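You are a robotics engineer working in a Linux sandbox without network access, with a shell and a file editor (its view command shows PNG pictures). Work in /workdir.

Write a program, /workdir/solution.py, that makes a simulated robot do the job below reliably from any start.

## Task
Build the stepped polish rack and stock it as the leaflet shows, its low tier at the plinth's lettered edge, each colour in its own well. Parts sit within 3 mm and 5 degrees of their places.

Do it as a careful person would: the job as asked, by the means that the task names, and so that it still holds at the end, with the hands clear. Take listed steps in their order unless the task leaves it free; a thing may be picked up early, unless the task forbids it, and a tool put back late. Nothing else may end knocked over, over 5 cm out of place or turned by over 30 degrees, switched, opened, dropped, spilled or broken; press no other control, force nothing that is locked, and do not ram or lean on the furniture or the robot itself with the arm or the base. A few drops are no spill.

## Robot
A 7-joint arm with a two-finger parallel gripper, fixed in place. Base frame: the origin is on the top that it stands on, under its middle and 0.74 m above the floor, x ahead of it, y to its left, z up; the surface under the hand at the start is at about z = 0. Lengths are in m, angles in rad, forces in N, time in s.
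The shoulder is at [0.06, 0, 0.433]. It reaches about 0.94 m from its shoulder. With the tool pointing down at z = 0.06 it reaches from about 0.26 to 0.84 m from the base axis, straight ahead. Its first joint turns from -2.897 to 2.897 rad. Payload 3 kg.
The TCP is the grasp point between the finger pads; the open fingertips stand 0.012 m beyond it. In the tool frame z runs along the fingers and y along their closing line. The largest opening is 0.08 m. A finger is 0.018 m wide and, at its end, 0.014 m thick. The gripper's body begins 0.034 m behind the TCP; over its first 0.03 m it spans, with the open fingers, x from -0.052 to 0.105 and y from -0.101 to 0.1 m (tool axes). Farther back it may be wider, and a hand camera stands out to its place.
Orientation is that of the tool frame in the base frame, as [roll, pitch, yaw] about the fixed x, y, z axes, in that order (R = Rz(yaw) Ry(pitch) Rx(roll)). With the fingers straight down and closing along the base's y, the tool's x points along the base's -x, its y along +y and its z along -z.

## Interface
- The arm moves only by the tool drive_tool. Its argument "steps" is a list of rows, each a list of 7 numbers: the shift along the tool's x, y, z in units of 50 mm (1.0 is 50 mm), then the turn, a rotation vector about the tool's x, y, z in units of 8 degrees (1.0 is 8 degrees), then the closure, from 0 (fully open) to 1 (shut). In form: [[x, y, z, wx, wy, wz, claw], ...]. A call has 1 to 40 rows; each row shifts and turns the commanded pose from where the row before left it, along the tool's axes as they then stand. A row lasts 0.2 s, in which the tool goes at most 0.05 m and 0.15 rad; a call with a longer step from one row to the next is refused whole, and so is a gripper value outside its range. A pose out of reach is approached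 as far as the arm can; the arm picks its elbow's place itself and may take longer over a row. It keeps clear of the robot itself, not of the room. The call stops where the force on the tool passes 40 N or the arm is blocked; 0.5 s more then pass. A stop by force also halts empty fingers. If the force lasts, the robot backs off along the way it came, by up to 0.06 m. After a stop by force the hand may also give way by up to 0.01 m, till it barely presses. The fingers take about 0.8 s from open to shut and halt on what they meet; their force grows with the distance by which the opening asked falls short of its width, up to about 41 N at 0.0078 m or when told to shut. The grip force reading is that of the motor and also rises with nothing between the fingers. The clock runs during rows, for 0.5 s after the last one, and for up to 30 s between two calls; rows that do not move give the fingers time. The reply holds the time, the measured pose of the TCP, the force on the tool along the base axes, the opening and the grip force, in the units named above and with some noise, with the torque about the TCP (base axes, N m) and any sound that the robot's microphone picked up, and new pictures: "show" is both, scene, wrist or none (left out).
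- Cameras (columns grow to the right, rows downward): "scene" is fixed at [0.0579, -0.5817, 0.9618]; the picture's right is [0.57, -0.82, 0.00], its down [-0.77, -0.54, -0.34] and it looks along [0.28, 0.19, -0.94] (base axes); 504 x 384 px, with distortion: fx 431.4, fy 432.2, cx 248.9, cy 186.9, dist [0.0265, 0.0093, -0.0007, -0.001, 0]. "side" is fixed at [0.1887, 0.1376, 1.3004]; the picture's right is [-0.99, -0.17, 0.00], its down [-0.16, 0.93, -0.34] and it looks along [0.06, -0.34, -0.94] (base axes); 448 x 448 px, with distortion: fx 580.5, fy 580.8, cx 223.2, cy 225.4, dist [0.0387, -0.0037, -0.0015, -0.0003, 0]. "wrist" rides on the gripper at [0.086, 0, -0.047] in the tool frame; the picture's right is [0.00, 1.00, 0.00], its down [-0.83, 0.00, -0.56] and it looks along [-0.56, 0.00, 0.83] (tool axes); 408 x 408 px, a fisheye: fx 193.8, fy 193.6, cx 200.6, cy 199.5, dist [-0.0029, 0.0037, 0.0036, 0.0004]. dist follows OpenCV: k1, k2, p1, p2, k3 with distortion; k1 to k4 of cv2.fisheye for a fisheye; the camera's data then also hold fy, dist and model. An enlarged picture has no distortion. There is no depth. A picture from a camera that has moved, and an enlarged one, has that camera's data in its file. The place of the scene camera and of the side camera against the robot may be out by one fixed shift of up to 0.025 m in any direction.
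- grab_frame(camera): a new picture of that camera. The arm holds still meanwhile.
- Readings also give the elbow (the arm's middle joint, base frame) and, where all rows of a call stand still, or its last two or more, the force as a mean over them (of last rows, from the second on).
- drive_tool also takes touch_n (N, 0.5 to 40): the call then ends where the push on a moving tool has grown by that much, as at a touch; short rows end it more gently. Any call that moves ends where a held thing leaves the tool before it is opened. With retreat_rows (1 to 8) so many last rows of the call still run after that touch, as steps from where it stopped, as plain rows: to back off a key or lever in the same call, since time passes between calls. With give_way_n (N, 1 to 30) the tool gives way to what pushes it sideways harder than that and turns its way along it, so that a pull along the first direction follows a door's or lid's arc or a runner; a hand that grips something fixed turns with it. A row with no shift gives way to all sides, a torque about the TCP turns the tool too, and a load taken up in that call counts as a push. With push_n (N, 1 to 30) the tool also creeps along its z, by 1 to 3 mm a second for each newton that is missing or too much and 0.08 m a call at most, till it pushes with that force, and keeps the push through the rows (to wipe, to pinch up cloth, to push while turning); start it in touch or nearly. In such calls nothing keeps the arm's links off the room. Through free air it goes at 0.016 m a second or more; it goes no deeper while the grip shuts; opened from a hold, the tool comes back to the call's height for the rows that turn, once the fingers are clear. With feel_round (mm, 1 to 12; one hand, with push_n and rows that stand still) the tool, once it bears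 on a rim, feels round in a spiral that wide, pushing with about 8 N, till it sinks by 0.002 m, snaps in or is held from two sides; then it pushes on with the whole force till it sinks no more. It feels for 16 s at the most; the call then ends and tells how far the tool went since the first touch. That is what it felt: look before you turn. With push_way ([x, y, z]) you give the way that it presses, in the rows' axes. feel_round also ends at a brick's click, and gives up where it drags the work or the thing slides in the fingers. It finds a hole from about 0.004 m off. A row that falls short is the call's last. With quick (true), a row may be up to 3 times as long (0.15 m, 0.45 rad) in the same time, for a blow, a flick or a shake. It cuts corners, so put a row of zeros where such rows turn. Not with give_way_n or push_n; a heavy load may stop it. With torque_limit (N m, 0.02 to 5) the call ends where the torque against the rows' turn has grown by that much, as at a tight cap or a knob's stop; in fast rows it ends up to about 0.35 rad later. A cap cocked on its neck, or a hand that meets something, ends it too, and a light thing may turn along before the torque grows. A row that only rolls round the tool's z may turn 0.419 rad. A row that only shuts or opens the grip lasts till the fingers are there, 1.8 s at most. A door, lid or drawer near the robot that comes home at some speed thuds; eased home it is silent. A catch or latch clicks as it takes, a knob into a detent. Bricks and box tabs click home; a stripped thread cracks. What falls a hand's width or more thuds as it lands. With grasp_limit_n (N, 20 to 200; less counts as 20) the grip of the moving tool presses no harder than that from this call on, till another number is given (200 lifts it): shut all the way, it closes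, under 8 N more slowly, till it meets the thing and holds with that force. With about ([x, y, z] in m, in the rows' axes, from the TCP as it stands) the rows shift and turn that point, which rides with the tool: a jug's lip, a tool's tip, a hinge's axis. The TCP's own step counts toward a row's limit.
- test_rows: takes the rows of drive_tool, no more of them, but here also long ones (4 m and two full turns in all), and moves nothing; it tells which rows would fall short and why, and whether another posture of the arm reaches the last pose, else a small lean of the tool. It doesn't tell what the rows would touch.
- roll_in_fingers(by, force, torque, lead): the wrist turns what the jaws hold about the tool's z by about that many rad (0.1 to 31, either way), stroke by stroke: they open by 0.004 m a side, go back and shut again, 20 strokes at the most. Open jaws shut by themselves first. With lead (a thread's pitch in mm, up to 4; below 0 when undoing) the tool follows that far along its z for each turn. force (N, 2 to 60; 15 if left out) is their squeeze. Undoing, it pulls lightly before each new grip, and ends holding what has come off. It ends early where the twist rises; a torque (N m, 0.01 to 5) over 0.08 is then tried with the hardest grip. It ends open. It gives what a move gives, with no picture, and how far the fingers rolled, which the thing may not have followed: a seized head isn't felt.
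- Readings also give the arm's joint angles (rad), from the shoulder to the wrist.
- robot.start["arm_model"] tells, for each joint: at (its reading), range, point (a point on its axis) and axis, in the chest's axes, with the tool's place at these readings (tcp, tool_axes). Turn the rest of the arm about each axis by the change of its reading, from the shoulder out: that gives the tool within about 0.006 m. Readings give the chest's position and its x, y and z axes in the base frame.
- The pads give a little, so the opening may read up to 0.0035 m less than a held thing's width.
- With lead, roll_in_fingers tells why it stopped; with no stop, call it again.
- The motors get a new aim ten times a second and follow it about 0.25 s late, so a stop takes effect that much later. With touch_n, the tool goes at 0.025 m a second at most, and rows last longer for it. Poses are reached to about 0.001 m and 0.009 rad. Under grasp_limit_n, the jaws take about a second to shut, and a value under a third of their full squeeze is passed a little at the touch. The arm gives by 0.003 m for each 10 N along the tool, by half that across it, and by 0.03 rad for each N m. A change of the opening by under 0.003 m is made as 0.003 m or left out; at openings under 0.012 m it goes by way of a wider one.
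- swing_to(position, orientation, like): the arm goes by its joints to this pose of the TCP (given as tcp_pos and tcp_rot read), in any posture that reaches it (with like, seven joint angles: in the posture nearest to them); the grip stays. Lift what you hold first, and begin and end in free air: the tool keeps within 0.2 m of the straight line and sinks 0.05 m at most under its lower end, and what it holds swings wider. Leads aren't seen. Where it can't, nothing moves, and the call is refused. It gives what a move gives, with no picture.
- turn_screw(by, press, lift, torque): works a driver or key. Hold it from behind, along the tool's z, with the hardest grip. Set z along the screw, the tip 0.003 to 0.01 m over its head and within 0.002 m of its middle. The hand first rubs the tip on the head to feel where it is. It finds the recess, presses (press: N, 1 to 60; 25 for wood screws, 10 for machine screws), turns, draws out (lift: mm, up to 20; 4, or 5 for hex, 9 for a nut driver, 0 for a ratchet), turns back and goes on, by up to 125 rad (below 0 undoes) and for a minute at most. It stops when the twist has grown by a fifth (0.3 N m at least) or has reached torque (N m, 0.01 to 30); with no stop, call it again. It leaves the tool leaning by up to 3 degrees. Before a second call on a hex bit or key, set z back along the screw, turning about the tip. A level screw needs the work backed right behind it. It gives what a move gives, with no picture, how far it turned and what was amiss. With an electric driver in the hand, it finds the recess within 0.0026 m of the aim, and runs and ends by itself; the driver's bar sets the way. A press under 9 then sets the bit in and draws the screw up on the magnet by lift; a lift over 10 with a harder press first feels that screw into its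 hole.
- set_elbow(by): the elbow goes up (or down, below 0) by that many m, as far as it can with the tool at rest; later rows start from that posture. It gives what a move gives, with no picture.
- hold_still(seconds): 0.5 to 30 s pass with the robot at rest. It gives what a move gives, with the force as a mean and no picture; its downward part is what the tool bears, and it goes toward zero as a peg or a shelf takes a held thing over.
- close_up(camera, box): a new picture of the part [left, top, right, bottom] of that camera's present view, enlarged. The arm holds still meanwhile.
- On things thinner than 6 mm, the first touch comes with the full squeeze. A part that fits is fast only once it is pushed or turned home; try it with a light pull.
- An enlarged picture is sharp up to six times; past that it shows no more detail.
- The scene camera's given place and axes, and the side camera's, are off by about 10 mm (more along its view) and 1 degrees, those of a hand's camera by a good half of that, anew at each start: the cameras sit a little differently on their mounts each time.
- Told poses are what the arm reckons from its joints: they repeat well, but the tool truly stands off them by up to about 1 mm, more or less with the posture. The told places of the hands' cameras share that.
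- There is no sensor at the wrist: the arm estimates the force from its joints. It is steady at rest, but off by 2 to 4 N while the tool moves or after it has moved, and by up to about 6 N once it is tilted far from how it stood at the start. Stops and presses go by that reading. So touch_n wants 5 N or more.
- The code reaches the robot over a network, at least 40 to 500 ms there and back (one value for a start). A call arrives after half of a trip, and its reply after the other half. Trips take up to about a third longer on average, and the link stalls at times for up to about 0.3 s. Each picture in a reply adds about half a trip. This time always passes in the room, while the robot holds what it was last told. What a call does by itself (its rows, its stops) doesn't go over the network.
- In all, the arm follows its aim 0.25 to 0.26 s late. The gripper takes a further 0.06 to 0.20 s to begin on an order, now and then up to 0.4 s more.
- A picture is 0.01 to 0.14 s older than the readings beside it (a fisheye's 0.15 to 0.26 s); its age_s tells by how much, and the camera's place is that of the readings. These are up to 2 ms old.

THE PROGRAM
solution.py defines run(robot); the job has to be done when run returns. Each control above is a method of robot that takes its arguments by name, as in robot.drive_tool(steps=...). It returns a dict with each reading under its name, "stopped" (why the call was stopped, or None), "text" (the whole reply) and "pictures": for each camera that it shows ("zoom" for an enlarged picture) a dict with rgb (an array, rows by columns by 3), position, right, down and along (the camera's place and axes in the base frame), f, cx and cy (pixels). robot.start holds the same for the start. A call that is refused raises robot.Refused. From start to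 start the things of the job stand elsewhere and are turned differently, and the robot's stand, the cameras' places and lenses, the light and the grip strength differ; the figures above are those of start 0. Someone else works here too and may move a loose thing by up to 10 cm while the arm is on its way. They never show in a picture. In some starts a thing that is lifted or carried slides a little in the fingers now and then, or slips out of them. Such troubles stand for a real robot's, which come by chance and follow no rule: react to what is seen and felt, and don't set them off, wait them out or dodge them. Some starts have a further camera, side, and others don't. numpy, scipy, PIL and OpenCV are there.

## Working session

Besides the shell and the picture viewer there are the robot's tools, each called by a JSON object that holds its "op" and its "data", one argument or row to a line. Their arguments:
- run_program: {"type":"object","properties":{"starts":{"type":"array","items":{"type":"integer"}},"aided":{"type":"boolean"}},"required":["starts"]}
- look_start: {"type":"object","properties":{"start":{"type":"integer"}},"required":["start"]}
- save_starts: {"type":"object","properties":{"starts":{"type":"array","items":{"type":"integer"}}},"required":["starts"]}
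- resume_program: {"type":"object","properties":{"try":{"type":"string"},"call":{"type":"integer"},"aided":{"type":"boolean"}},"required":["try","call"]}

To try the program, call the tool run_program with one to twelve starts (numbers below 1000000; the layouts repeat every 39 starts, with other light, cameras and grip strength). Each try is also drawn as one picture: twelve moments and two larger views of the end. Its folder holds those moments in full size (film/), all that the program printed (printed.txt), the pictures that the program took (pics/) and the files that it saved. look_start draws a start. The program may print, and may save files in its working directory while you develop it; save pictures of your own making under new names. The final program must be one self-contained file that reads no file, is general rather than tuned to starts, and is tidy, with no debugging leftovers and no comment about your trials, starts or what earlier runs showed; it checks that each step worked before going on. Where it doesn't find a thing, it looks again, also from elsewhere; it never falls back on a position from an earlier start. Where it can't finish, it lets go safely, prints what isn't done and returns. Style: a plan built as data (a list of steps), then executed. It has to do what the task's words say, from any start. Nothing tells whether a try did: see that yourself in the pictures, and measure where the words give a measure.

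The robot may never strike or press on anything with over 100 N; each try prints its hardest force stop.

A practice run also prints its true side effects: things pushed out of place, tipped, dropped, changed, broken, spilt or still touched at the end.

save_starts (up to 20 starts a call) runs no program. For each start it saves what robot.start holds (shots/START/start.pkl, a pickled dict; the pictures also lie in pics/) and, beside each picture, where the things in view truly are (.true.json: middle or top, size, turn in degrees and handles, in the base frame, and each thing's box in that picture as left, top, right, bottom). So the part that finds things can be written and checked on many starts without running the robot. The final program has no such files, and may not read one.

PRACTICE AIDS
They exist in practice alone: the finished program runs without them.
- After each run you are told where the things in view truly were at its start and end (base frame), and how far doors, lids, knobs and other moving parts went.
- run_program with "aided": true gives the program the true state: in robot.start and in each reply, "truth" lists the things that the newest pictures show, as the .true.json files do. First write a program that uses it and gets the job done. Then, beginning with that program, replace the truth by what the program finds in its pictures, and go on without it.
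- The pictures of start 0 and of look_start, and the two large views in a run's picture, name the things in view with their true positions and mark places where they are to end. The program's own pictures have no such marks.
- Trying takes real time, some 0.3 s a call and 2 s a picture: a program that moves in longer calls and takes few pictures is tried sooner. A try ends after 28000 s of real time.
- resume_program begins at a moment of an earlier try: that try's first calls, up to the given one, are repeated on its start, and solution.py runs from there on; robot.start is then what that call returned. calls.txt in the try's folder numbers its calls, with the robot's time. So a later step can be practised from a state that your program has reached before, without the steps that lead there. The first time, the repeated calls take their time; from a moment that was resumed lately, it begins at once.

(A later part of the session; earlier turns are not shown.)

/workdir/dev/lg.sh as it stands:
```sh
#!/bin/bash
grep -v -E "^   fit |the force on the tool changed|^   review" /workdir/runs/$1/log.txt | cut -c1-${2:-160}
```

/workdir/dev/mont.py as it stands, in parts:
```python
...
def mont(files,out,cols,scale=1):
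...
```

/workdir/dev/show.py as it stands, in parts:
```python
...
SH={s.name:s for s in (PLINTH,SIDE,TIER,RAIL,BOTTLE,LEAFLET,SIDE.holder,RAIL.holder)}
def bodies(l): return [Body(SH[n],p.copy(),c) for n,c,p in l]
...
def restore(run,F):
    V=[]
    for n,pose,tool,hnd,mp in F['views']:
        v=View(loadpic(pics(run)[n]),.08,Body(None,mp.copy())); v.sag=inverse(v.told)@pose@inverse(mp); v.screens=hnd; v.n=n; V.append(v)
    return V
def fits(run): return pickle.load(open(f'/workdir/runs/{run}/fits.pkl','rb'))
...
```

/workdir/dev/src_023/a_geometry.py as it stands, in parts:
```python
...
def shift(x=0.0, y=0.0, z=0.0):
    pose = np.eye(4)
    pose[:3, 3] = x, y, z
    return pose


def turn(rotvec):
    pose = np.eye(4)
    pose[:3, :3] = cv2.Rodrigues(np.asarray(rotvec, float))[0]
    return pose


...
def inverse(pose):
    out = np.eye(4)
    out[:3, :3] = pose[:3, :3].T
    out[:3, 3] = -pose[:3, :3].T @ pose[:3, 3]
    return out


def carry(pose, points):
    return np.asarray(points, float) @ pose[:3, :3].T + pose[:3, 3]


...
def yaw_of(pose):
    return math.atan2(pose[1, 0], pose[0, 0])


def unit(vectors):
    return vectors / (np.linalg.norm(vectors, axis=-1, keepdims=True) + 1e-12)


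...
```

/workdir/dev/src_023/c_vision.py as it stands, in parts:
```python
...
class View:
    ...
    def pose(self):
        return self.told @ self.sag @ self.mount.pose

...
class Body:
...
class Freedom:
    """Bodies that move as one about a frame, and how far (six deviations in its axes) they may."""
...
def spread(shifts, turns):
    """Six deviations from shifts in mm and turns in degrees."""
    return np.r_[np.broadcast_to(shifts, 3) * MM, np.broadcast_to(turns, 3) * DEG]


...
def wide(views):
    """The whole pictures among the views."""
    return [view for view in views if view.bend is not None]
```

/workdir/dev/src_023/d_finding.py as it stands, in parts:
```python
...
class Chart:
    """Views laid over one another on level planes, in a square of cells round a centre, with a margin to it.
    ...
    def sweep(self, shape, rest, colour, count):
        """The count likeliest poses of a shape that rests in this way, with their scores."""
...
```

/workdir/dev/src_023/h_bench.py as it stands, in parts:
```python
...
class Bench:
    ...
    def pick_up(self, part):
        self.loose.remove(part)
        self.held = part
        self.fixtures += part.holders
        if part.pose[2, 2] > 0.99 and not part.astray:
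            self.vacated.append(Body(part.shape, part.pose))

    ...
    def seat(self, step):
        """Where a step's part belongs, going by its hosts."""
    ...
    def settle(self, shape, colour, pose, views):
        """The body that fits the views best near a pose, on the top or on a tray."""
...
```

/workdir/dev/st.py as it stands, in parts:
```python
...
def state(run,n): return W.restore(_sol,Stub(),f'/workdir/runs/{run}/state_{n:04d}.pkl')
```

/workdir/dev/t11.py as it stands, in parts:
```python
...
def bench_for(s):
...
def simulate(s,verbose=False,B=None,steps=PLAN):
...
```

View /workdir/view/a.png

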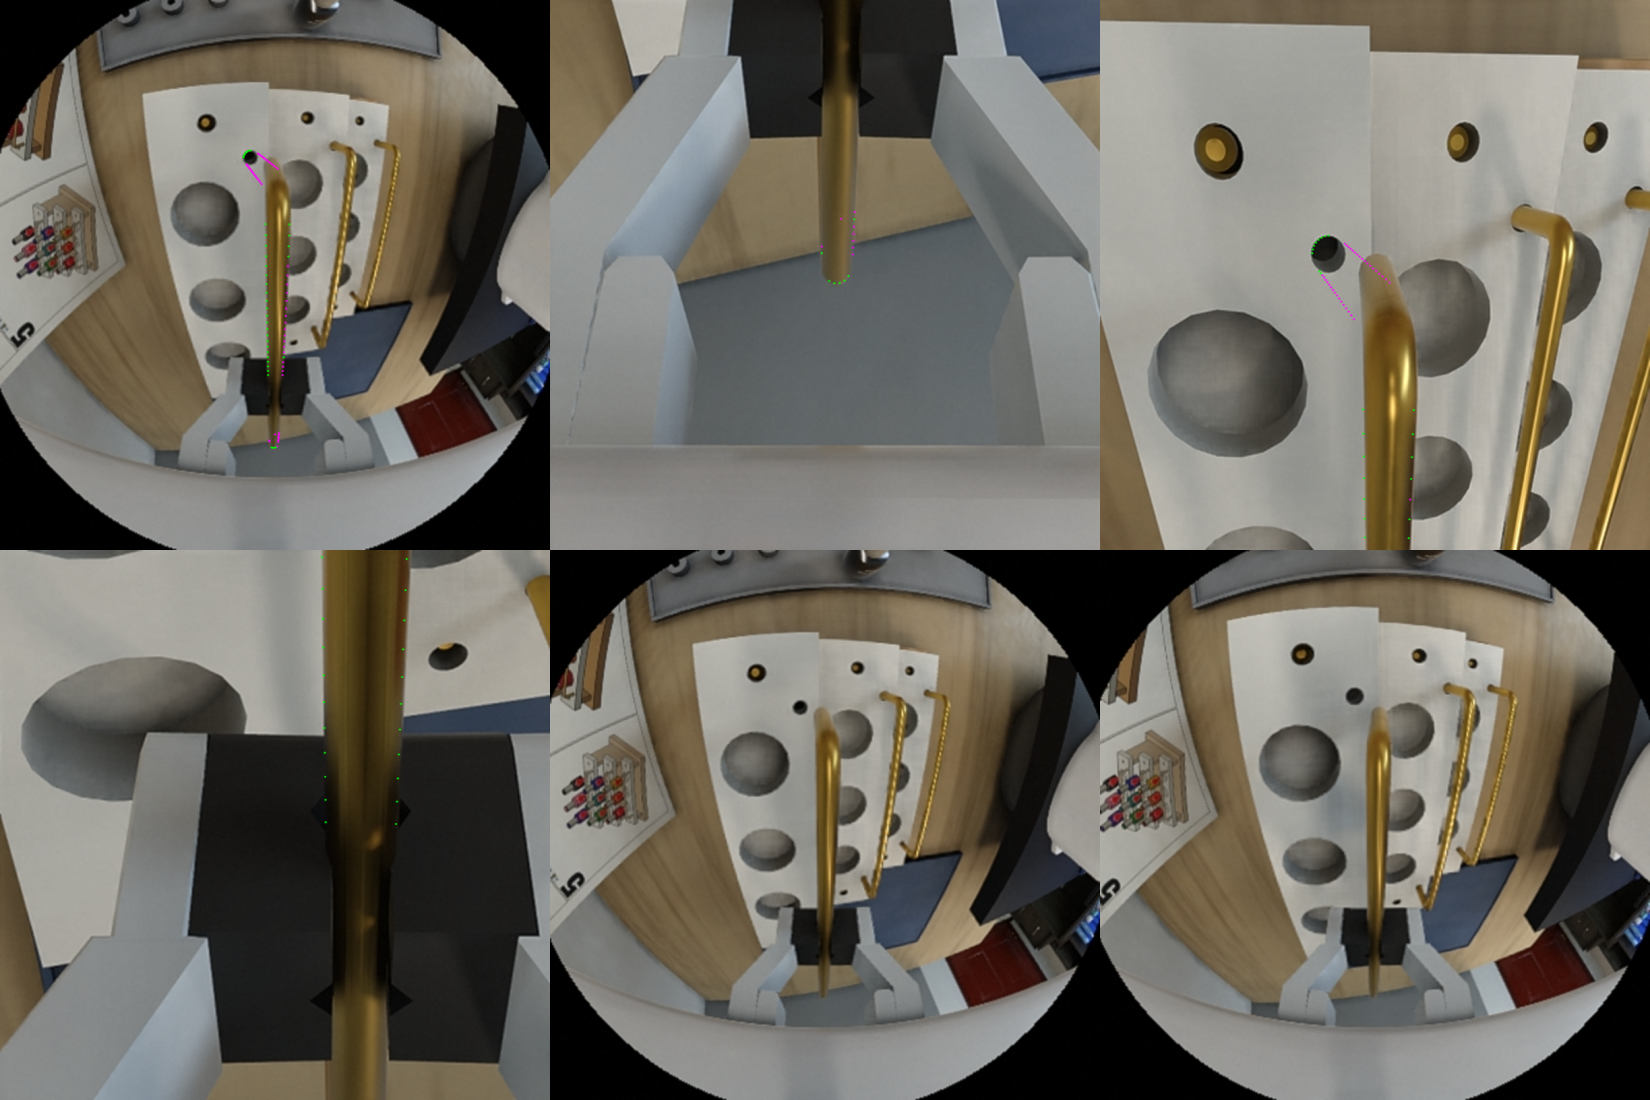

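```bash
cd /workdir && for r in runs/01[6-9]* runs/02*; do [ -f $r/log.txt ] && awk -v r=$(basename $r) '/^  take .* rail /{t=$0; sub(/.*tool z/,"",t); sub(/cost.*/,"",t); p=1; printf "\n%s %s",r,t} /^  take /&&!/ rail /{p=0} p&&/grip slid/{s=$0; sub(/.*slid/,"",s); gsub(/ +/," ",s); printf " | %s",s} p&&/lowered/{printf " short %s",$3}' $r/log.txt; done | cut -c1-230 | tail -62
```

```text
016_start10  [ 0. -0. -1.] at [ 0.  0. 42.]  |  [ 1.67 -0.01 -1.82 -2.03 7.86 -2.5 ] w 4.4 sup 0.97 short 2.9
016_start10  [ 0.21 -0.   -0.98] at [-15.83   0.    38.41]  |  [ 2.5 -0.34 -10.67 -29.65 -96.33 -12.26] w 4.4 sup 0.81 short -5.7
016_start10  [ 0. -0. -1.] at [-45.   0.  42.]  |  [ -0.24 0.01 0.14 -41.94 4.15 -2.74] w 4.4 sup 0.92 short -0.8
016_start29  [ 0. -0. -1.] at [ 0.  0. 42.]  |  [ 1.56 0.02 -1.56 13.37 -1.63 -0.47] w 4.2 sup 0.80 short 4.4
016_start29  [ 0. -0. -1.] at [ 0.  0. 42.]  |  [ 2.81 0.01 -2.22 6.52 -25.59 -0.41] w 4.2 sup 0.87 short -2.2
016_start29  [ 0. -0. -1.] at [-45.   0.  42.]  |  [ 2.09 -0. 0.43 10.03 1.89 0.03] w 4.2 sup 0.79 short 10.1 |  [ 4.93 -0.01 0.61 10.63 19.18 -0.79] w 4.2 sup 0.70 short 10.9 |  [ 5.31 0.07 0.76 -85.46 23.96 -1.03] w 4.2 sup 0.78
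016_start29  [ 0.21 -0.   -0.98] at [-15.83   0.    38.41]  |  [ 6.98 0.09 -9.05 10.43 -47.33 -1.26] w 4.2 sup 0.55 short 0.2
020_start21  [ 0.    0.09 -1.  ] at [ 0.   -0.65 41.97]  |  [ 0.84 0.02 0.61 -33.28 2.41 1.28] w 4.3 sup 0.88 short 1.1
020_start21  [ 0. -0. -1.] at [ 0.   0.  38.5]  |  [ 1.7 0. -1.16 7.56 2.03 -2.26] w 4.0 sup 0.91 short -0.8
020_start21  [ 0.   -0.09 -1.  ] at [ 0.    0.35 38.48]  |  [-0.08 0.11 -2.89 37.21 2.06 -3.25] w 4.3 sup 0.90 short -2.2
020_start24  [ 0. -0. -1.] at [ 0.  0. 42.]  |  [ 0.93 0. -4.27 0.64 1.2 -2.5 ] w 3.5 sup 0.91 short 14.0 |  [ 1.09 -0.01 -4.6 -1.53 0.6 -2.79] w 3.5 sup 0.91 short 13.2 |  [ 1.08 -0.01 -5.09 -1.46 0.08 -2.02] w 3.5 sup 0.91 short
020_start24  [ 0. -0. -1.] at [ 0.  0. 42.]  |  [ 1.67 0.01 -0.68 34.02 -5.06 -5.16] w 3.9 sup 0.94 short 16.7 |  [ 1.74 0. -0.42 33.77 -8.62 -5.92] w 3.9 sup 0.87 short 17.2 |  [ 1.79 0. -0.33 33.12 -10.28 -5.23] w 3.9 sup 0.91 s
020_start24  [ 0. -0. -1.] at [ 0.  0. 42.]  |  [ 0.52 -0. -0.28 3.97 -3.76 -3.86] w 3.9 sup 0.89 short 88.2 |  [ 0.57 -0. -0.11 4.1 -6.26 -3.74] w 3.9 sup 0.89 short 89.2 |  [ 0.58 -0. -0.04 3.24 -7.69 -4.02] w 3.9 sup 0.89 short
020_start24  [ 0. -0. -1.] at [ 0.  0. 42.]  |  [ 1.07 -0. -0.29 8.8 -3.55 -4.96] w 3.9 sup 0.94 short 14.7 |  [ 1.14 -0.01 -0.14 6.67 -5.11 -5.21] w 3.9 sup 0.94 short 14.9 |  [ 1.16 -0.01 -0.16 4.65 -6.62 -5.17] w 3.9 sup 0.94 s
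020_start24  [ 0. -0. -1.] at [ 0.  0. 42.] 
020_start24  [ 0. -0. -1.] at [ 0.  0. 42.]  |  [ 1.39 -0. -1.12 2.48 -5.78 -3.89] w 3.5 sup 0.93 short 14.1 |  [ 1.44 -0.01 -1.07 0.94 -7.77 -4.27] w 3.5 sup 0.93 short 13.8 |  [ 1.48 -0.01 -1.03 -0.76 -8.89 -3.08] w 3.5 sup 0.93
020_start24  [ 0.   -0.09 -1.  ] at [ 0.    0.35 38.48] 
020_start24  [ 0. -0. -1.] at [ 0.   0.  38.5] 
020_start3  [ 0.   -0.09 -1.  ] at [ 0.    0.65 41.97]  |  [ 1.33 0.03 -0.69 42.3 5.04 -1.22] w 4.0 sup 0.91 short -0.8
020_start3  [ 0. -0. -1.] at [ 0.  0. 42.]  |  [ 1.67 -0.01 -0.7 -11.87 -1.06 -1.4 ] w 4.0 sup 0.94 short -0.6
020_start3  [ 0.   -0.09 -1.  ] at [ 0.    0.65 41.97]  |  [ 1.21 -0.01 0.15 40.62 9.59 -3.9 ] w 4.0 sup 0.87 short -0.1
020_start9  [ 0.   -0.09 -1.  ] at [ 0.    0.65 41.97]  |  [ 0.77 0.05 -1.49 36.3 2.17 -1.9 ] w 4.2 sup 0.90 short -1.2
020_start9  [ 0. -0. -1.] at [ 0.  0. 42.] 
020_start9  [ 0. -0. -1.] at [ 0.  0. 42.]  |  [ -0.03 -0.05 -1.84 -28.66 6.96 -0.98] w 4.2 sup 0.85 short -1.6
020_start9  [ 0.   -0.09 -1.  ] at [ 0.    0.35 38.48]  |  [ 2.05 0.05 -1.66 33.23 1.92 -3.43] w 4.2 sup 0.89 short -1.3
020_start9  [ 0. -0. -1.] at [ 0.  0. 42.] 
020_start9  [ 0. -0. -1.] at [ 0.  0. 42.] 
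023_start66  [ 0.    0.09 -1.  ] at [ 0.   -0.65 41.97]  |  [ 2.43 -0.01 -0.26 -24.44 2.37 -0.13] w 4.1 sup 0.89 short 0.8
023_start66  [ 0.    0.09 -1.  ] at [ 0.   -0.35 38.48]  |  [ 2.51 -0.06 -1.88 -30.18 -3.44 0.46] w 4.4 sup 0.92 short -1.0
023_start66  [ 0.   -0.09 -1.  ] at [ 0.    0.65 41.97]  |  [ 1.96 0.05 -1.79 30.46 0.6 -1.61] w 4.4 sup 0.92 short -1.9
023_start68  [ 0.   -0.09 -1.  ] at [ 0.    0.65 41.97]  |  [ 0.25 -0.02 0.67 29.58 3.01 -2.01] w 4.3 sup 0.93 short -0.3
023_start68  [ 0. -0. -1.] at [ 0.  0. 42.]  |  [-0.4 0. 0.18 -8.34 -0.91 0.81] w 4.3 sup 0.89 short -0.4
023_start68  [ 0.   -0.09 -1.  ] at [ 0.   0.  34.5]  |  [-1.01 0.02 -0.56 25.22 6.09 -0.73] w 4.3 sup 0.93 short -0.3
023_start74  [ 0.   -0.09 -1.  ] at [ 0.    0.65 41.97]  |  [-0.29 0.02 -0.55 39.05 4.88 -1.07] w 4.3 sup 0.91 short -0.8
023_start74  [ 0.   -0.09 -1.  ] at [-15.     0.35  38.48]  |  [-0.69 0.02 -0.9 24.44 -5.66 -2.51] w 4.0 sup 0.70 short -1.4
023_start74  [ 0.    0.09 -1.  ] at [ 0.   -0.65 41.97]  |  [-1.53 0. 0.57 4.74 -1.97 -2.05] w 4.3 sup 0.91 short 11.0 |  [-2.11 -0. 0.35 24. -6.68 -2.11] w 4.3 sup 0.81 short 10.9 |  [ -2.7 -0.09 2.27 42.97 -14.19 -4.02] w 4.3 su
023_start84  [ 0. -0. -1.] at [ 0.  0. 42.]  |  [ 1.41 -0. -0.39 8. -2.02 -2.24] w 4.1 sup 0.94 short 5.2
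023_start84  [ 0.21 -0.09 -0.97] at [ 0.   0.  34.5]  |  [ 0.75 0.04 -1.41 37.45 26.24 -10.95] w 4.1 sup 0.72 short -2.0
023_start84  [ 0.   -0.17 -0.98] at [ 0.   0.  34.5]  |  [ -2.62 -0.01 -0.21 -48.78 3.33 -0.22] w 4.2 sup 0.77 short 10.5 |  [-4.85 0.01 1.54 0.35 -7.21 -2.18] w 4.1 sup 0.45 short 12.1 |  [ -6.29 0.03 1.37 -14.11 -10.74 -0.88] w 
023_start84  [-0.25 -0.78 -0.58] at [48.03  8.81 41.07]  |  [ -1.65 -0.04 -3.64 -17.81 4.58 -4.29] w 3.7 sup 0.56 short -5.9
023_start84  [0.   1.   0.09] at [-70.   -11.01  15.8 ] 
023_start84  [-0.    1.   -0.07] at [ 70.   -11.06  21.53]  |  [ 6.41 -0.42 -5.01 -20.39 29.69 -49.04] w 3.5 sup 0.89 short -5.0
023_start84  [-0.   0.8 -0.6] at [-70.   -12.33  28.21]  |  [ 5.35 -0.14 -2.05 1.01 -15.32 -26.03] w 3.3 sup 0.85 short 13.2 |  [ 5.27 -0.13 -2.07 3.89 -9.39 -26.02] w 3.3 sup 0.90 short 13.2 |  [ 5.4 -0.15 -2.12 14.21 -9.42 -32.7
023_start84  [ 0.   0.8 -0.6] at [-70.   -12.05  28.22] 
023_start84  [ 0.    0.8  -0.61] at [-70.   -12.08  28.27]  |  [ 0.26 -0.02 0.98 27.49 -137.7 14.33] w 3.3 sup 0.91 short -0.8
```

```bash
cd /workdir && cat > dev/t53.py <<'EOF'
"""roll of held rails against the tool, refitted with a wide prior"""
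from show import *
import re
for run in sys.argv[1:]:
    Fs=[f for f in fits(run) if f['who']=='fitted' and f['after'][0][0]=='rail']
    last={}
    for F in Fs: last[F['views'][-1][0]]=F
    for n,F in last.items():
        V=restore(run,F); tool=F['views'][0][2]; b0=bodies(F['after'])[0]; scene=bodies(F['scene'])
        def roll(b): return math.degrees(math.asin((inverse(tool)@b.pose)[1,2]))
        if abs(roll(b0))>20: continue
        res=[]
        for r in (-8,-4,0,4,8):
            bar=shift(z=BAR_HEIGHT); b=Body(RAIL.close,b0.pose@bar@turn(EX*r*DEG)@inverse(bar))
            fit([Freedom([b],b.pose@bar,spread((2,.7,2),(6,1,.3)))],V,scene,(2.5,1.5,1,.7)); res.append((b.support,roll(b)))
        print(run,n,'was %.1f (%.2f)'%(roll(b0),b0.support or 0),' '.join('%.1f(%.2f)'%(r,s) for s,r in res))
EOF
export OMP_NUM_THREADS=1; python3 dev/t53.py 023_start66 023_start68 023_start74 023_start84 020_start21 020_start3 020_start9
```

```text
023_start66 222 was -3.6 (0.00) -11.7(0.42) -3.3(0.88) -3.3(0.88) -3.3(0.88) -3.6(0.88)
023_start66 253 was -3.3 (0.00) -8.4(0.31) -3.0(0.92) -3.0(0.92) -2.9(0.92) 3.6(0.32)
023_start66 283 was 3.3 (0.00) 2.8(0.91) 2.9(0.91) 2.9(0.91) 2.9(0.91) 6.5(0.65)
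023_start68 218 was 3.3 (0.00) 2.9(0.93) 2.9(0.93) 3.0(0.93) 3.0(0.93) 12.7(0.66)
023_start68 247 was 0.5 (0.00) 0.5(0.89) 0.5(0.89) 0.6(0.89) 0.6(0.89) 7.7(0.62)
023_start68 288 was 3.6 (0.00) 3.3(0.93) 3.3(0.93) 3.3(0.93) 8.2(0.87) 14.5(0.73)
023_start74 187 was 2.8 (0.00) -5.3(0.48) 1.7(0.91) 1.8(0.91) 8.6(0.91) 8.6(0.91)
023_start74 218 was 3.6 (0.00) -5.4(0.70) 3.0(0.68) 3.1(0.67) 6.1(0.69) 3.1(0.67)
023_start74 248 was -5.3 (0.00) -13.2(0.69) -11.3(0.72) -5.3(0.91) -2.3(0.91) 2.6(0.52)
023_start74 256 was -6.4 (0.00) -13.5(0.71) -6.6(0.76) -6.6(0.77) -2.0(0.76) 1.6(0.22)
023_start74 264 was -7.5 (0.00) -15.1(0.63) -8.0(0.80) -8.0(0.80) -8.0(0.80) 0.5(0.40)
023_start74 272 was -7.9 (0.00) -15.9(0.61) -8.8(0.79) -8.8(0.79) -8.8(0.79) 0.1(0.40)
023_start74 280 was -4.5 (0.00) -8.0(0.52) -4.6(0.55) -4.3(0.51) -0.8(0.86) -0.8(0.86)
023_start74 288 was -3.1 (0.00) -14.8(0.55) -7.1(0.86) -2.1(0.87) -2.1(0.87) -2.0(0.87)
023_start84 195 was -0.5 (0.00) -8.9(0.49) -0.5(0.94) -0.5(0.94) -0.5(0.94) 8.5(0.59)
023_start84 225 was 2.9 (0.00) -1.7(0.91) -0.5(0.89) 1.0(0.94) 9.6(0.86) 9.5(0.84)
023_start84 255 was 12.8 (0.00) 2.1(0.89) 13.2(0.77) 13.2(0.77) 13.3(0.77) 18.2(0.46)
023_start84 263 was 10.0 (0.00) -0.4(0.87) 7.2(0.47) 8.8(0.48) 15.0(0.77) 15.0(0.77)
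023_start84 271 was 10.8 (0.00) 2.8(0.54) 11.0(0.78) 11.0(0.78) 11.0(0.78) 11.1(0.78)
023_start84 279 was 11.6 (0.00) 3.7(0.53) 12.1(0.82) 12.1(0.82) 12.1(0.82) 12.1(0.82)
023_start84 287 was 11.9 (0.00) 4.2(0.60) 12.4(0.81) 12.4(0.81) 12.5(0.81) 12.5(0.82)
023_start84 489 was 2.9 (0.00) 2.8(0.85) 2.8(0.84) 2.8(0.84) 2.8(0.84) 2.7(0.64)
023_start84 517 was -1.2 (0.00) -1.8(0.59) -0.6(0.81) -0.6(0.80) -0.6(0.79) -1.2(0.63)
023_start84 526 was -1.3 (0.00) -1.9(0.79) -0.7(0.79) -1.9(0.80) -1.8(0.86) -1.8(0.79)
023_start84 535 was -2.0 (0.00) -2.2(0.69) -1.9(0.76) -1.8(0.82) -1.9(0.80) -1.9(0.82)
023_start84 544 was -2.1 (0.00) -2.6(0.80) -2.6(0.80) -2.6(0.82) -2.6(0.84) -2.6(0.80)
023_start84 553 was -2.3 (0.00) -2.8(0.80) -2.3(0.67) -2.8(0.81) -2.8(0.86) -2.8(0.76)
023_start84 562 was -2.3 (0.00) -1.8(0.48) -1.7(0.79) -1.7(0.78) -2.4(0.67) -2.6(0.62)
023_start84 575 was -3.3 (0.00) -3.1(0.41) -3.3(0.59) -3.3(0.60) -3.4(0.60) -3.6(0.56)
023_start84 626 was -0.2 (0.00) -0.1(0.62) -0.1(0.61) 0.8(0.79) 0.8(0.79) -2.0(0.53)
020_start21 205 was -3.1 (0.00) -11.6(0.41) -2.4(0.89) -2.4(0.89) -2.4(0.90) 6.6(0.28)
020_start21 235 was -0.4 (0.00) -8.5(0.31) -0.5(0.91) -0.5(0.91) -0.4(0.91) 2.0(0.37)
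020_start21 266 was 2.9 (0.00) 2.4(0.91) 2.4(0.91) 2.4(0.91) 2.4(0.91) 5.3(0.59)
020_start3 228 was 2.6 (0.00) 1.9(0.91) 1.9(0.91) 1.9(0.91) 1.9(0.91) 12.2(0.54)
020_start3 258 was 0.7 (0.00) -7.6(0.51) 0.8(0.94) 0.8(0.94) 0.8(0.94) 7.4(0.62)
020_start3 288 was 2.7 (0.00) 2.1(0.93) 2.1(0.90) 2.1(0.90) 2.1(0.90) 14.5(0.62)
020_start9 193 was 2.9 (0.00) -6.3(0.49) 2.2(0.90) 2.2(0.90) 2.2(0.90) 11.4(0.57)
020_start9 243 was 1.6 (0.00) -6.2(0.57) 2.2(0.87) 2.2(0.87) 2.3(0.90) 11.8(0.45)
020_start9 272 was 3.1 (0.00) -3.6(0.53) 2.7(0.89) 2.8(0.89) 2.8(0.89) 12.1(0.56)
```

```bash
cd /workdir && cat > dev/t54.py <<'EOF'
"""t54.py ROLLS LAYOUT... : rails only, with the rack drawn outward as the job does"""
from t11 import *
import t11
rolls=[int(r) for r in sys.argv[1].split(',')]
RAILS.grasps=[g for g in RAILS.grasps if round(abs(math.degrees(math.asin(g.pose[1,2])))) in rolls]
for s in map(int,sys.argv[2:]):
    B=bench_for(s); pl=B.built['plinth']; low=carry(pl.pose,HOMES['low tier']); out=(low-SHOULDER)*(1,1,0); back=pl.pose[:3,1]
    d=min(NEAREST-np.linalg.norm(out),.04)
    if d*back@unit(out)>.008 and unit(out)@back>.7: pl.pose=shift(*d*back)@pl.pose
    for p in PLAN[:5]:
        part=[b for b in B.loose if (b.shape,b.colour)==p.sort][0]; B.pick_up(part); B.held=None; part.pose=B.seat(p); B.built[p.name]=part
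    simulate(s,True,B,PLAN[5:8])
EOF
cd dev; export OMP_NUM_THREADS=1; (timeout 570 python3 t54.py 0 $(seq 0 2 38) > /tmp/a.txt 2>&1 &  timeout 570 python3 t54.py 0 $(seq 1 2 38) > /tmp/b.txt 2>&1; wait; sort -n /tmp/a.txt /tmp/b.txt | cut -c1-200)
```

```text
0 2s rl:0.9+0.5+2.9/w4,0°/7,-2/14p,38 rm:0.9+0.4+0.2/w4,0°/7,13/38,32 rt:0.9+2.0+0.2/w4,0°/2,19/32,32
1 5s rl:0.9+0.4+3.8/w4,0°/7,-2/23,21p rm:3.2+0.7+0.8/w4,12°/6,10/21p,22p rt:0.9+2.0+0.5/w4,0°/2,19/21p,21p
2 2s rl:0.9+0.5+2.9/w4,0°/7,-2/24p,38 rm:0.9+0.5+0.3/w4,0°/7,13/40,34 rt:0.9+2.1+0.3/w4,0°/2,19/32,32
3 2s rl:0.9+0.5+2.8/w4,0°/7,-2/14,31 rm:0.9+0.4+0.2/w4,0°/7,13/30,27 rail of the top tier:FAIL
4 2s rl:0.9+0.5+2.9/w4,0°/7,-2/18p,27 rm:1.5+2.6+0.2/w4,0°/1,9/41,26 rail of the top tier:FAIL
5 2s rl:0.9+0.5+3.0/w4,0°/7,-2/14p,30 rm:0.9+0.5+0.3/w4,0°/7,13/30,28 rt:0.9+2.2+0.3/w4,0°/2,19/26,26
6 16s rl:0.9+0.4+4.1/w4,0°/7,-2/27,7pp rm:3.2+0.7+1.1/w4,12°/6,10/11p,22pp rt:4.9+3.5+0.7/w4,0°/1,19/21p,21p
7 1s rl:0.9+0.5+2.8/w4,0°/7,-2/17,38 rm:0.9+0.4+0.2/w4,0°/7,13/38,29 rail of the top tier:FAIL
8 6s rl:0.9+0.4+3.8/w4,0°/7,-2/23,18p rm:2.2+1.5+0.6/w4,12°/4,8/21p,22pp rt:0.9+2.0+0.6/w4,0°/2,19/14pp,21p
9 2s rl:0.9+0.5+3.3/w4,0°/7,-2/14,22pp rm:0.9+0.5+0.3/w4,0°/7,13/22p,29 rt:0.9+3.3+0.3/w4,0°/1,19/31,31
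10 10s rl:0.9+0.4+3.7/w4,0°/7,-2/28,16pp rm:3.2+0.7+0.6/w4,12°/7,10/17p,13pp rt:0.9+2.3+0.2/w4,0°/2,19/21p,24
11 4s rl:0.9+0.4+4.3/w4,0°/7,-2/23,9p rm:3.2+0.6+0.4/w4,12°/6,10/9p,18pp rt:1.9+2.1+0.6/w4,0°/2,19/26,21p
12 2s rl:0.9+0.5+2.9/w4,0°/7,-2/24p,27 rm:0.9+0.4+0.2/w4,0°/7,13/30,31 rt:0.9+2.0+0.2/w4,0°/2,19/26,28
13 2s rl:0.9+0.5+2.9/w4,0°/7,-2/29p,31 rm:1.9+0.4+0.2/w4,0°/7,13/31,29 rt:0.9+2.0+0.2/w4,0°/2,19/26,29
14 2s rl:0.9+0.4+2.9/w4,0°/7,-2/25,35p rm:0.9+0.4+0.4/w4,0°/7,13/22,18pp rt:0.9+2.1+0.3/w4,0°/2,19/23p,28
15 2s rl:0.9+0.5+2.9/w4,0°/7,-2/19,27 rm:0.9+0.4+0.2/w4,0°/7,13/28,28 rt:0.9+2.1+0.3/w4,0°/2,19/27,26
16 2s rl:0.9+0.3+2.9/w4,0°/10,-2/18p,29 rm:0.9+0.4+0.2/w4,0°/7,13/30,30 rt:0.9+2.0+0.2/w4,0°/2,19/29,29
17 3s rl:0.9+0.4+2.9/w4,0°/7,-2/23,38 rm:0.9+0.4+0.3/w4,0°/7,13/40,27 rt:1.9+2.1+3.5/w4,0°/2,19/32,29
18 2s rl:0.9+0.5+2.9/w4,0°/7,-2/24p,38 rm:0.9+0.5+0.3/w4,0°/7,13/40,26 rt:0.9+2.1+0.3/w4,0°/2,19/32,32
19 3s rl:0.9+0.5+2.9/w4,0°/7,-2/30p,29 rm:0.5+1.0+0.2/w4,0°/5,9/29,30 rt:4.9+0.4+0.2/w4,0°/7,19/27,31
20 2s rl:0.9+0.4+3.0/w4,0°/7,-2/23,21 rm:0.5+1.3+0.9/w4,0°/4,9/21,22p rt:1.9+2.0+0.6/w4,0°/2,19/21p,21p
21 2s rl:0.9+0.4+2.8/w4,0°/7,-2/45,29 rm:0.0+1.1+0.1/w4,0°/4,8/28,26 rail of the top tier:FAIL
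22 2s rl:0.9+0.5+2.9/w4,0°/7,-2/19,38 rm:0.9+0.5+0.3/w4,0°/7,13/40,26 rt:0.9+2.1+0.3/w4,0°/2,19/32,29
23 4s rl:0.9+0.4+3.9/w4,0°/7,-2/17,21p rm:1.0+0.6+1.1/w4,0°/6,8/21p,22p rt:0.9+2.0+3.8/w4,0°/2,19/20p,33p
24 14s rl:0.9+0.4+3.8/w4,0°/7,-2/28,6pp rm:3.2+0.7+0.7/w4,12°/6,10/17p,14pp rt:0.9+2.3+0.3/w4,0°/2,19/21p,26
25 2s rl:0.9+0.5+2.9/w4,0°/7,-2/24p,29 rm:0.9+0.4+0.2/w4,0°/7,13/30,28 rt:0.9+2.0+0.2/w4,0°/2,19/30,31
26 3s rl:0.9+0.5+3.1/w4,0°/7,-2/16,22pp rm:0.9+0.5+0.3/w4,0°/7,13/22p,29 rt:0.9+2.1+0.3/w4,0°/2,19/26,26
27 6s rl:0.9+0.4+3.8/w4,0°/7,-2/23,18p rm:3.2+0.8+0.5/w4,12°/6,10/21p,22p rt:0.9+2.0+0.3/w4,0°/2,19/20p,25
28 6s rl:0.9+0.4+3.7/w4,0°/7,-2/27,19pp rm:3.2+0.7+0.6/w4,12°/6,10/14pp,16pp rail of the top tier:FAIL
29 2s rl:0.9+0.4+2.9/w4,0°/7,-2/23,38 rm:0.9+0.4+0.3/w4,0°/7,13/40,27 rt:4.9+2.1+0.7/w4,0°/2,19/32,19p
30 2s rl:0.9+0.5+3.0/w4,0°/7,-2/40,29 rm:1.9+0.3+0.4/w4,0°/7,13/35,21p rail of the top tier:FAIL
31 2s rl:0.9+0.5+2.8/w4,0°/7,-2/19,28 rm:0.9+0.4+0.2/w4,0°/7,13/30,29 rt:0.9+2.0+0.2/w4,0°/2,19/29,27
32 2s rl:0.9+0.5+2.9/w4,0°/7,-2/14p,28 rm:0.9+0.4+0.2/w4,0°/7,13/32,28 rt:0.9+2.0+0.2/w4,0°/2,19/31,27
33 2s rl:0.9+0.5+2.9/w4,0°/7,-2/19,28 rm:0.9+0.4+0.2/w4,0°/7,13/31,28 rt:0.9+2.0+0.2/w4,0°/2,19/29,30
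34 2s rl:0.9+0.5+2.9/w4,0°/7,-2/13,26p rm:0.9+0.4+0.2/w4,0°/7,13/15,26 rail of the top tier:FAIL
35 12s rl:0.9+0.4+3.8/w4,0°/7,-2/27,22ppp rm:3.2+1.5+0.8/w4,12°/4,8/14pppp,7ppp rt:0.9+2.5+0.2/w4,0°/2,19/17p,15
36 1s rl:0.9+0.5+2.8/w4,0°/7,-2/16,29 rm:0.9+0.3+0.2/w4,0°/7,13/30,26 rt:0.9+2.0+0.2/w4,0°/2,19/32,29
37 2s rl:0.9+0.5+2.9/w4,0°/7,-2/16,21p rm:0.9+0.4+0.2/w4,0°/7,13/26p,27 rt:0.9+2.0+0.2/w4,0°/2,19/30,32
38 2s rl:0.9+0.5+2.9/w4,0°/7,-2/24p,26 rm:0.9+0.4+0.2/w4,0°/7,13/31,31 rt:0.9+2.0+0.2/w4,0°/2,19/30,26
```

```bash
cd /workdir && dev/lg.sh 023_start51 200 | head -12; cat src/d_finding.py; cat dev/st.py; sed -n 1,60p dev/lab.py
```

```text
STEP left side #0 t=0
   #2 off goal by 1.1 mm 0.005 rad [-0.97  0.4   0.33] [-1.25  0.13  0.11  2.5   0.14  1.   -1.54]
lettering {-1: 39.06460306838692, 1: 1.098263555566817} 0.9932096720768466 missing [('rail', '')]
  take #32 t=150 side  [405.43 -90.48  66.19] w 10 tool z [-0. -0. -1.] at [ 0. 34. 88.] cost 0.7 0.2 [-0.34  0.18 -0.    2.81  0.    0.16  1.22]
   confirm [0.62 0.13 0.07] 0.86 
   took w 9.7 F 35.8
   grip slid [  1.09   0.    -1.63  -0.06 -29.31   0.33] w 9.7 sup 0.86
   rack share 0.99
   lowered: short 9.8 [-3.0, 0.9, 1.3]
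   grip slid [ 0.42 -0.   -0.78 -0.01 -2.11 -0.51] w 9.7 sup 0.92
   rack share 0.98
   #59 off goal by 0.4 mm 0.010 rad [ 0.34 -0.07 -0.15] [-0.71  0.4  -0.02  2.63  0.01  0.12 -0.73]


# ---------------------------------------------------------------- finding things

# Tones by hue and its leeway (degrees), range of saturation, and range of log brightness against a tier's white.
TONES = {"red": (31, 11, (0.5, 9), (-9, 9)), "orange": (55, 8, (0.58, 9), (-9, 9)), "yellow": (83, 9, (0.46, 9), (-9, 9)),
         "green": (157, 22, (0.25, 9), (-9, 9)), "teal": (-154, 18, (0.28, 9), (-9, 9)), "blue": (-108, 15, (0.47, 9), (-9, 9)),
         "purple": (-59, 18, (0.28, 9), (-9, 9)), "pink": (3, 18, (0.17, 0.5), (-0.85, 9)), "black": (0, 999, (-9, 0.25), (-9, -1.2)),
         "wood": (68, 14, (0.22, 9), (-9, 9)), "brass": (75, 14, (0.2, 9), (-0.9, 9)), "white": (0, 999, (-9, 0.17), (-0.6, 9))}
CELL = 2.5 * MM
THIRDS = np.full((1, 3), 1 / 3)


def tone_of(rgb, name):
    """How well colours, with white at one, match a tone: from 0 to 1."""
    def within(value, limits, softness):
        return np.clip(0.5 + np.minimum(value - limits[0], limits[1] - value) / softness, 0, 1)

    hue, leeway, saturation, brightness = TONES[name]
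    red, green, blue = np.moveaxis(np.log(rgb + 0.03), -1, 0)
    a, b = (red - green) / math.sqrt(2), (red + green - 2 * blue) / math.sqrt(6)
    return (within(wrap(np.arctan2(b, a) - hue * DEG) / DEG, (-leeway, leeway), 8) * within(np.hypot(a, b), saturation, 0.14)
            * within((red + green + blue) / 3, brightness, 0.35))


def glint(view):
    """Where a whole picture shows something narrow that is yellower than its surroundings, as brass is even on wood."""
    red, green, blue = np.moveaxis(np.log(cv2.GaussianBlur(view.image, (0, 0), 1.0) + 14), -1, 0)
    yellow = cv2.morphologyEx(green - blue - 0.3 * (red - green), cv2.MORPH_TOPHAT, cv2.getStructuringElement(cv2.MORPH_ELLIPSE, (13, 13)))
    return cv2.dilate(np.clip(yellow / 0.2 - 0.3, 0, 1), np.ones((3, 3)))


class Chart:
    """Views laid over one another on level planes, in a square of cells round a centre, with a margin to it.
    The edges of known bodies are left out."""

    def __init__(self, views, centre, reach, white, margin=0.14, known=()):
        self.views, self.white = views, np.float32(white)
        self.count, self.margin = int(2 * reach / CELL), int(margin / CELL)
        self.corner = np.asarray(centre[:2]) - reach
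        self.layers, self.tones = {}, {}
        self.masks, self.pictures = [], [np.dstack([view.rgb, np.uint8(255 * glint(view))]) for view in views]
        for view in views:
            pixels = np.stack(np.meshgrid(*(np.arange(1.5, side, 4) for side in view.size)), -1)
            clear = view.sees(carry(view.pose, view.rays(pixels.reshape(-1, 2)))).reshape(pixels.shape[:2])
            mask = cv2.resize(ndimage.binary_erosion(clear, border_value=1).astype(np.float32), tuple(view.size))
            for body in known:
                points = carry(body.pose, body.shape.edges(carry(inverse(body.pose), view.pose[:3, 3]))[0])
                for pixel in view.pixels(points[view.sees(points, known)]).round().astype(int).tolist():
                    cv2.circle(mask, pixel, 2, 0, -1)
            self.masks.append(mask)

    def layer(self, z):
        """The views' colours and shares at this height, and the mean maps of their edges."""
        if z not in self.layers:
            steps = np.arange(-self.margin, self.count + self.margin) * CELL
            points = np.stack(np.meshgrid(self.corner[0] + steps, self.corner[1] + steps, [z], indexing="ij"), -1)[:, :, 0]
            colours, shares, edges = [], [], 0
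            for view, mask, picture in zip(self.views, self.masks, self.pictures):
                pixels = view.pixels(points).astype(np.float32)
                sight = view.pose[:3, 3] - points
                sharpness = np.clip(view.focal[0] * CELL * sight[..., 2] / dot(sight, sight), 0, 1.5).astype(np.float32)
                shares.append(cv2.remap(mask, pixels, None, cv2.INTER_LINEAR) * sharpness ** 2)
                smooth = cv2.GaussianBlur(picture, (0, 0), max(0.3, 0.3 * view.focal[0] * CELL / max(sight[0, 0, 2], 0.05)))
                colours.append(cv2.remap(smooth, pixels, None, cv2.INTER_LINEAR))
                gx, gy = np.gradient(cv2.GaussianBlur(np.log(colours[-1][..., :3] / self.white + 0.1), (0, 0), 0.6), axis=(0, 1))
                lx, ly, xx, yy, xy = (cv2.transform(part, THIRDS) for part in (gx, gy, gx * gx, gy * gy, gx * gy))
                size, energy = np.sqrt(lx * lx + ly * ly + 0.1 ** 2), xx + yy + 0.05 ** 2
                edges = edges + shares[-1] * np.array([lx / size, ly / size, (xx - yy) / energy, 2 * xy / energy])
            total = sum(shares) + 0.1
            self.layers[z] = colours, [(share / total).astype(np.float16) for share in shares], edges / total
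        return self.layers[z]

    def tone(self, z, name):
        if (z, name) not in self.tones:
            colours, shares, _ = self.layer(z)
            matches = [c[..., 3] / np.float32(255) if name == "glint" else tone_of(c[..., :3] / self.white, name) for c in colours]
            self.tones[z, name] = sum(share * match for share, match in zip(shares, matches)).astype(np.float32)
        return self.tones[z, name]

    def sweep(self, shape, rest, colour, count):
        """The count likeliest poses of a shape that rests in this way, with their scores."""
        def height(point):
            return round((point[2] + TRAY_FLOOR / 2) / 0.004) * 0.004

        above = carry(inverse(rest), EZ * 10)
        points, tangents, bright, weight, _ = shape.edges(above)
        steepest = 0.1 if np.abs(rest[2, :3]).max() > 0.999 else 0.85
        keep = np.flatnonzero((np.abs(tangents @ rest[2, :3]) < steepest) & (weight > 0) & ~hidden(points, above, shape.screens, 0.5 * MM))
        keep = keep[::max(1, len(keep) // 50)]
        worth = (0.3 if shape is BOTTLE else 0.6 if shape.patches else 1.0) * weight[keep] / weight[keep].sum()
        points, spin_flat = carry(rest, points[keep]), rest[0, :3] + 1j * rest[1, :3]
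        terms = []
        for point, along, lit, w in zip(points, tangents[keep] @ spin_flat, bright[keep] @ spin_flat, worth):
            maps, across = self.layer(height(point))[2], 1j * along / abs(along)
            pair, phase, power = (maps[:2], across * np.sign((lit / across).real), 1) if lit else (maps[2:], across ** 2, 2)
            terms += [(point, pair[0], w * phase, power), (point, pair[1], -1j * w * phase, power)]
        for point, tone, w in shape.patches:
            point = carry(rest, point)
            terms.append((point, self.tone(height(np.maximum(point, 0)), colour if tone == "polish" else tone), w, 0))
        points, charts, phases, powers = zip(*terms)
        spots, phases, powers = np.array(points) @ (1, 1j, 0) / CELL, np.array(phases), np.array(powers)
        radius = np.linalg.norm(carry(rest, shape.corners)[:, :2], axis=1).max()
        yaws = [0.0] if radius < 0.02 else np.linspace(0, 2 * math.pi, int(2 * math.pi * radius / 0.006), endpoint=False)
        best, best_yaw = np.zeros((2, self.count, self.count), np.float32)
        for yaw in yaws:
            spun = np.round(spots * np.exp(1j * yaw)) + self.margin * (1 + 1j)
            cells = np.clip([spun.real, spun.imag], 0, 2 * self.margin).astype(int).T.tolist()
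            score = np.zeros_like(best)
            for (i, j), chart, w in zip(cells, charts, (phases * np.exp(1j * yaw * powers)).real.tolist()):
                cv2.scaleAdd(chart[i:i + self.count, j:j + self.count], w, score, score)
            best_yaw[score > best] = yaw
            best = np.maximum(best, score)
        peaks = np.argwhere((best == cv2.dilate(best, np.ones((13, 13)))) & (best > 0.1))
        peaks = sorted(map(tuple, peaks), key=lambda peak: -best[peak])[:count]
        return [(level(*(self.corner + np.array(peak) * CELL), 0, best_yaw[peak]) @ rest, float(best[peak])) for peak in peaks]


def upright(body, shifts, turns):
    """Lets a body move about the upright axes through its middle."""
    return Freedom([body], shift(*body.place), spread(shifts, turns))


def overlap(body, others):
    """Whether so much of a body lies within others that it cannot be a thing of its own."""
    points = carry(body.pose, body.shape.samples[::3, :3])
    balls = np.c_[points, np.full(len(points), 3 * MM)][:, None]
    return np.mean(Solids([(b.pose, b.shape.solids) for b in others]).gap_to_balls(balls) < 0) > 0.5


def colour_share(bottle, views, scene, white):
    """How much of what shows of a bottle's belly has its colour."""
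    points = carry(bottle.pose, np.vstack([circle(0.0105, z, 12) for z in (0.012, 0.026)]))
    screens = [b for b in scene if b is not bottle] + [Body(Shape("cap", BOTTLE.screens[1::2]), bottle.pose)]
    shown = np.vstack([view.colours(view.pixels(points))[view.sees(points, screens)] for view in views])
    return tone_of(shown / white, bottle.colour).sum() / (len(shown) + 1)
from lab import *
import pickle,wrap as W,_sol
class Stub:
    Refused=Exception
    start=dict(tcp_pos=[.4,0,.3],tcp_rot=[3.14,0,3.14],gripper_width=.08,stopped=None,**{'joint angles':[0,0,0,2.5,0,.6,0]})
def state(run,n): return W.restore(_sol,Stub(),f'/workdir/runs/{run}/state_{n:04d}.pkl')
import sys; sys.path.insert(0,'/workdir/dev')
import build,os; build.load(os.environ.get('UPTO','z'))
from _sol import *; import _sol; _sol.say=print if os.environ.get("SAY") else (lambda *a:None)
from util import loadpic,glob,save,truth; from mont import mont
np.set_printoptions(precision=2,suppress=True,linewidth=200)
def views_of(run,mount,opening=.08):
    fs=[f for f in sorted(glob.glob(f'/workdir/runs/{run}/pics/*.png')) if '000_' not in f]
    return [View(loadpic(f),opening,mount) for f in fs]
def true_bodies(s):
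    out=[]
    for t in truth(s):
        sh={'rack plinth':PLINTH,'stepped side':SIDE,'rack tier':TIER,'guard rail':RAIL,'gel polish':BOTTLE}[t['name']]
        if t['tilt']>20: continue
        out.append(Body(sh,level(*t['centre'][:2],t['foot_top_z'][0],t['yaw']*DEG)))
    return out
def draw(v,bodies,scene,k=2):
    im=cv2.resize(v.rgb,None,fx=k,fy=k,interpolation=cv2.INTER_CUBIC)
    for b in bodies:
        e=trace(v,b,scene,1*MM)
        if e is None: continue
        for a,m,c,s in zip(e['at'],e['miss'],e['clear'],e['scale']):
            ok=c>0.15 and abs(m)<max(.0003,.5/s)
            cv2.circle(im,tuple(int(x) for x in ((a+.5)*k-.5)*16),14,(0,255,0) if ok else (255,0,255),-1,cv2.LINE_AA,4)
    return im[:,:,::-1]
```

```bash
cd /workdir && cat > dev/t55.py <<'EOF'
"""t55.py RUN SHAPE : the discovery of the first survey, again"""
from show import *
import st
run=sys.argv[1]; sh=SH[sys.argv[2]]
F=[f for f in fits(run) if f['who']=='calibrate'][-1]; V=restore(run,F)
n=sorted(int(f[-8:-4]) for f in glob.glob(f'/workdir/runs/{run}/state_*'))[1]
B=st.state(run,n).bench; pl=B.built['plinth']; B.built={}; B.loose=[b for b in B.loose if b.shape in (TIER,)]+[pl]
print([(v.n,np.round(v.pose[:3,3]*1000)) for v in V])
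C=Chart(wide(V),pl.place,.62,B.white)
for pose,score in C.sweep(sh,np.eye(4),'',6):
    b=B.settle(sh,'',pose,V); print('%.2f'%score,pose[:3,3]*1000,'%.0f'%(yaw_of(pose)/DEG),b.place*1000,'%.2f %.0f'%(b.support,b.evidence))
mont([cv2.resize(v.rgb[:,:,::-1],None,fx=2,fy=2) for v in wide(V)],'/workdir/view/a.png',3,.67)
EOF
rm -f view/a.png; OMP_NUM_THREADS=1 python3 dev/t55.py 023_start51 rail
```

```text
[(7, array([323.,   0., 400.])), (12, array([ 293., -306.,  401.])), (15, array([ 186., -501.,  401.])), (18, array([  61., -431.,  400.])), (21, array([ 287., -131.,  400.])), (24, array([ 129., -253.,  400.])), (27, array([ 152., -358.,  175.])), (28, array([ 152., -358.,  175.])), (31, array([ 514., -297.,  175.])), (32, array([ 514., -297.,  175.]))]
0.90 [ 381.23 -629.63    0.  ] 91 [ 381.67 -629.74   26.79] 0.50 1094
0.90 [ 416.23 -629.63    0.  ] 91 [ 416.61 -629.17   27.21] 0.52 848
0.74 [ 451.23 -629.63    0.  ] 91 [ 449.84 -631.76   26.14] 0.56 756
0.69 [401.23 -89.63   0.  ] 86 [396.64 -92.76  26.44] 0.27 973
0.44 [ 381.23 -699.63    0.  ] -91 [ 382.03 -704.68   26.58] 0.31 846
0.44 [ 433.73 -864.63    0.  ] -77 [ 429.19 -864.44   26.42] 0.15 412
```

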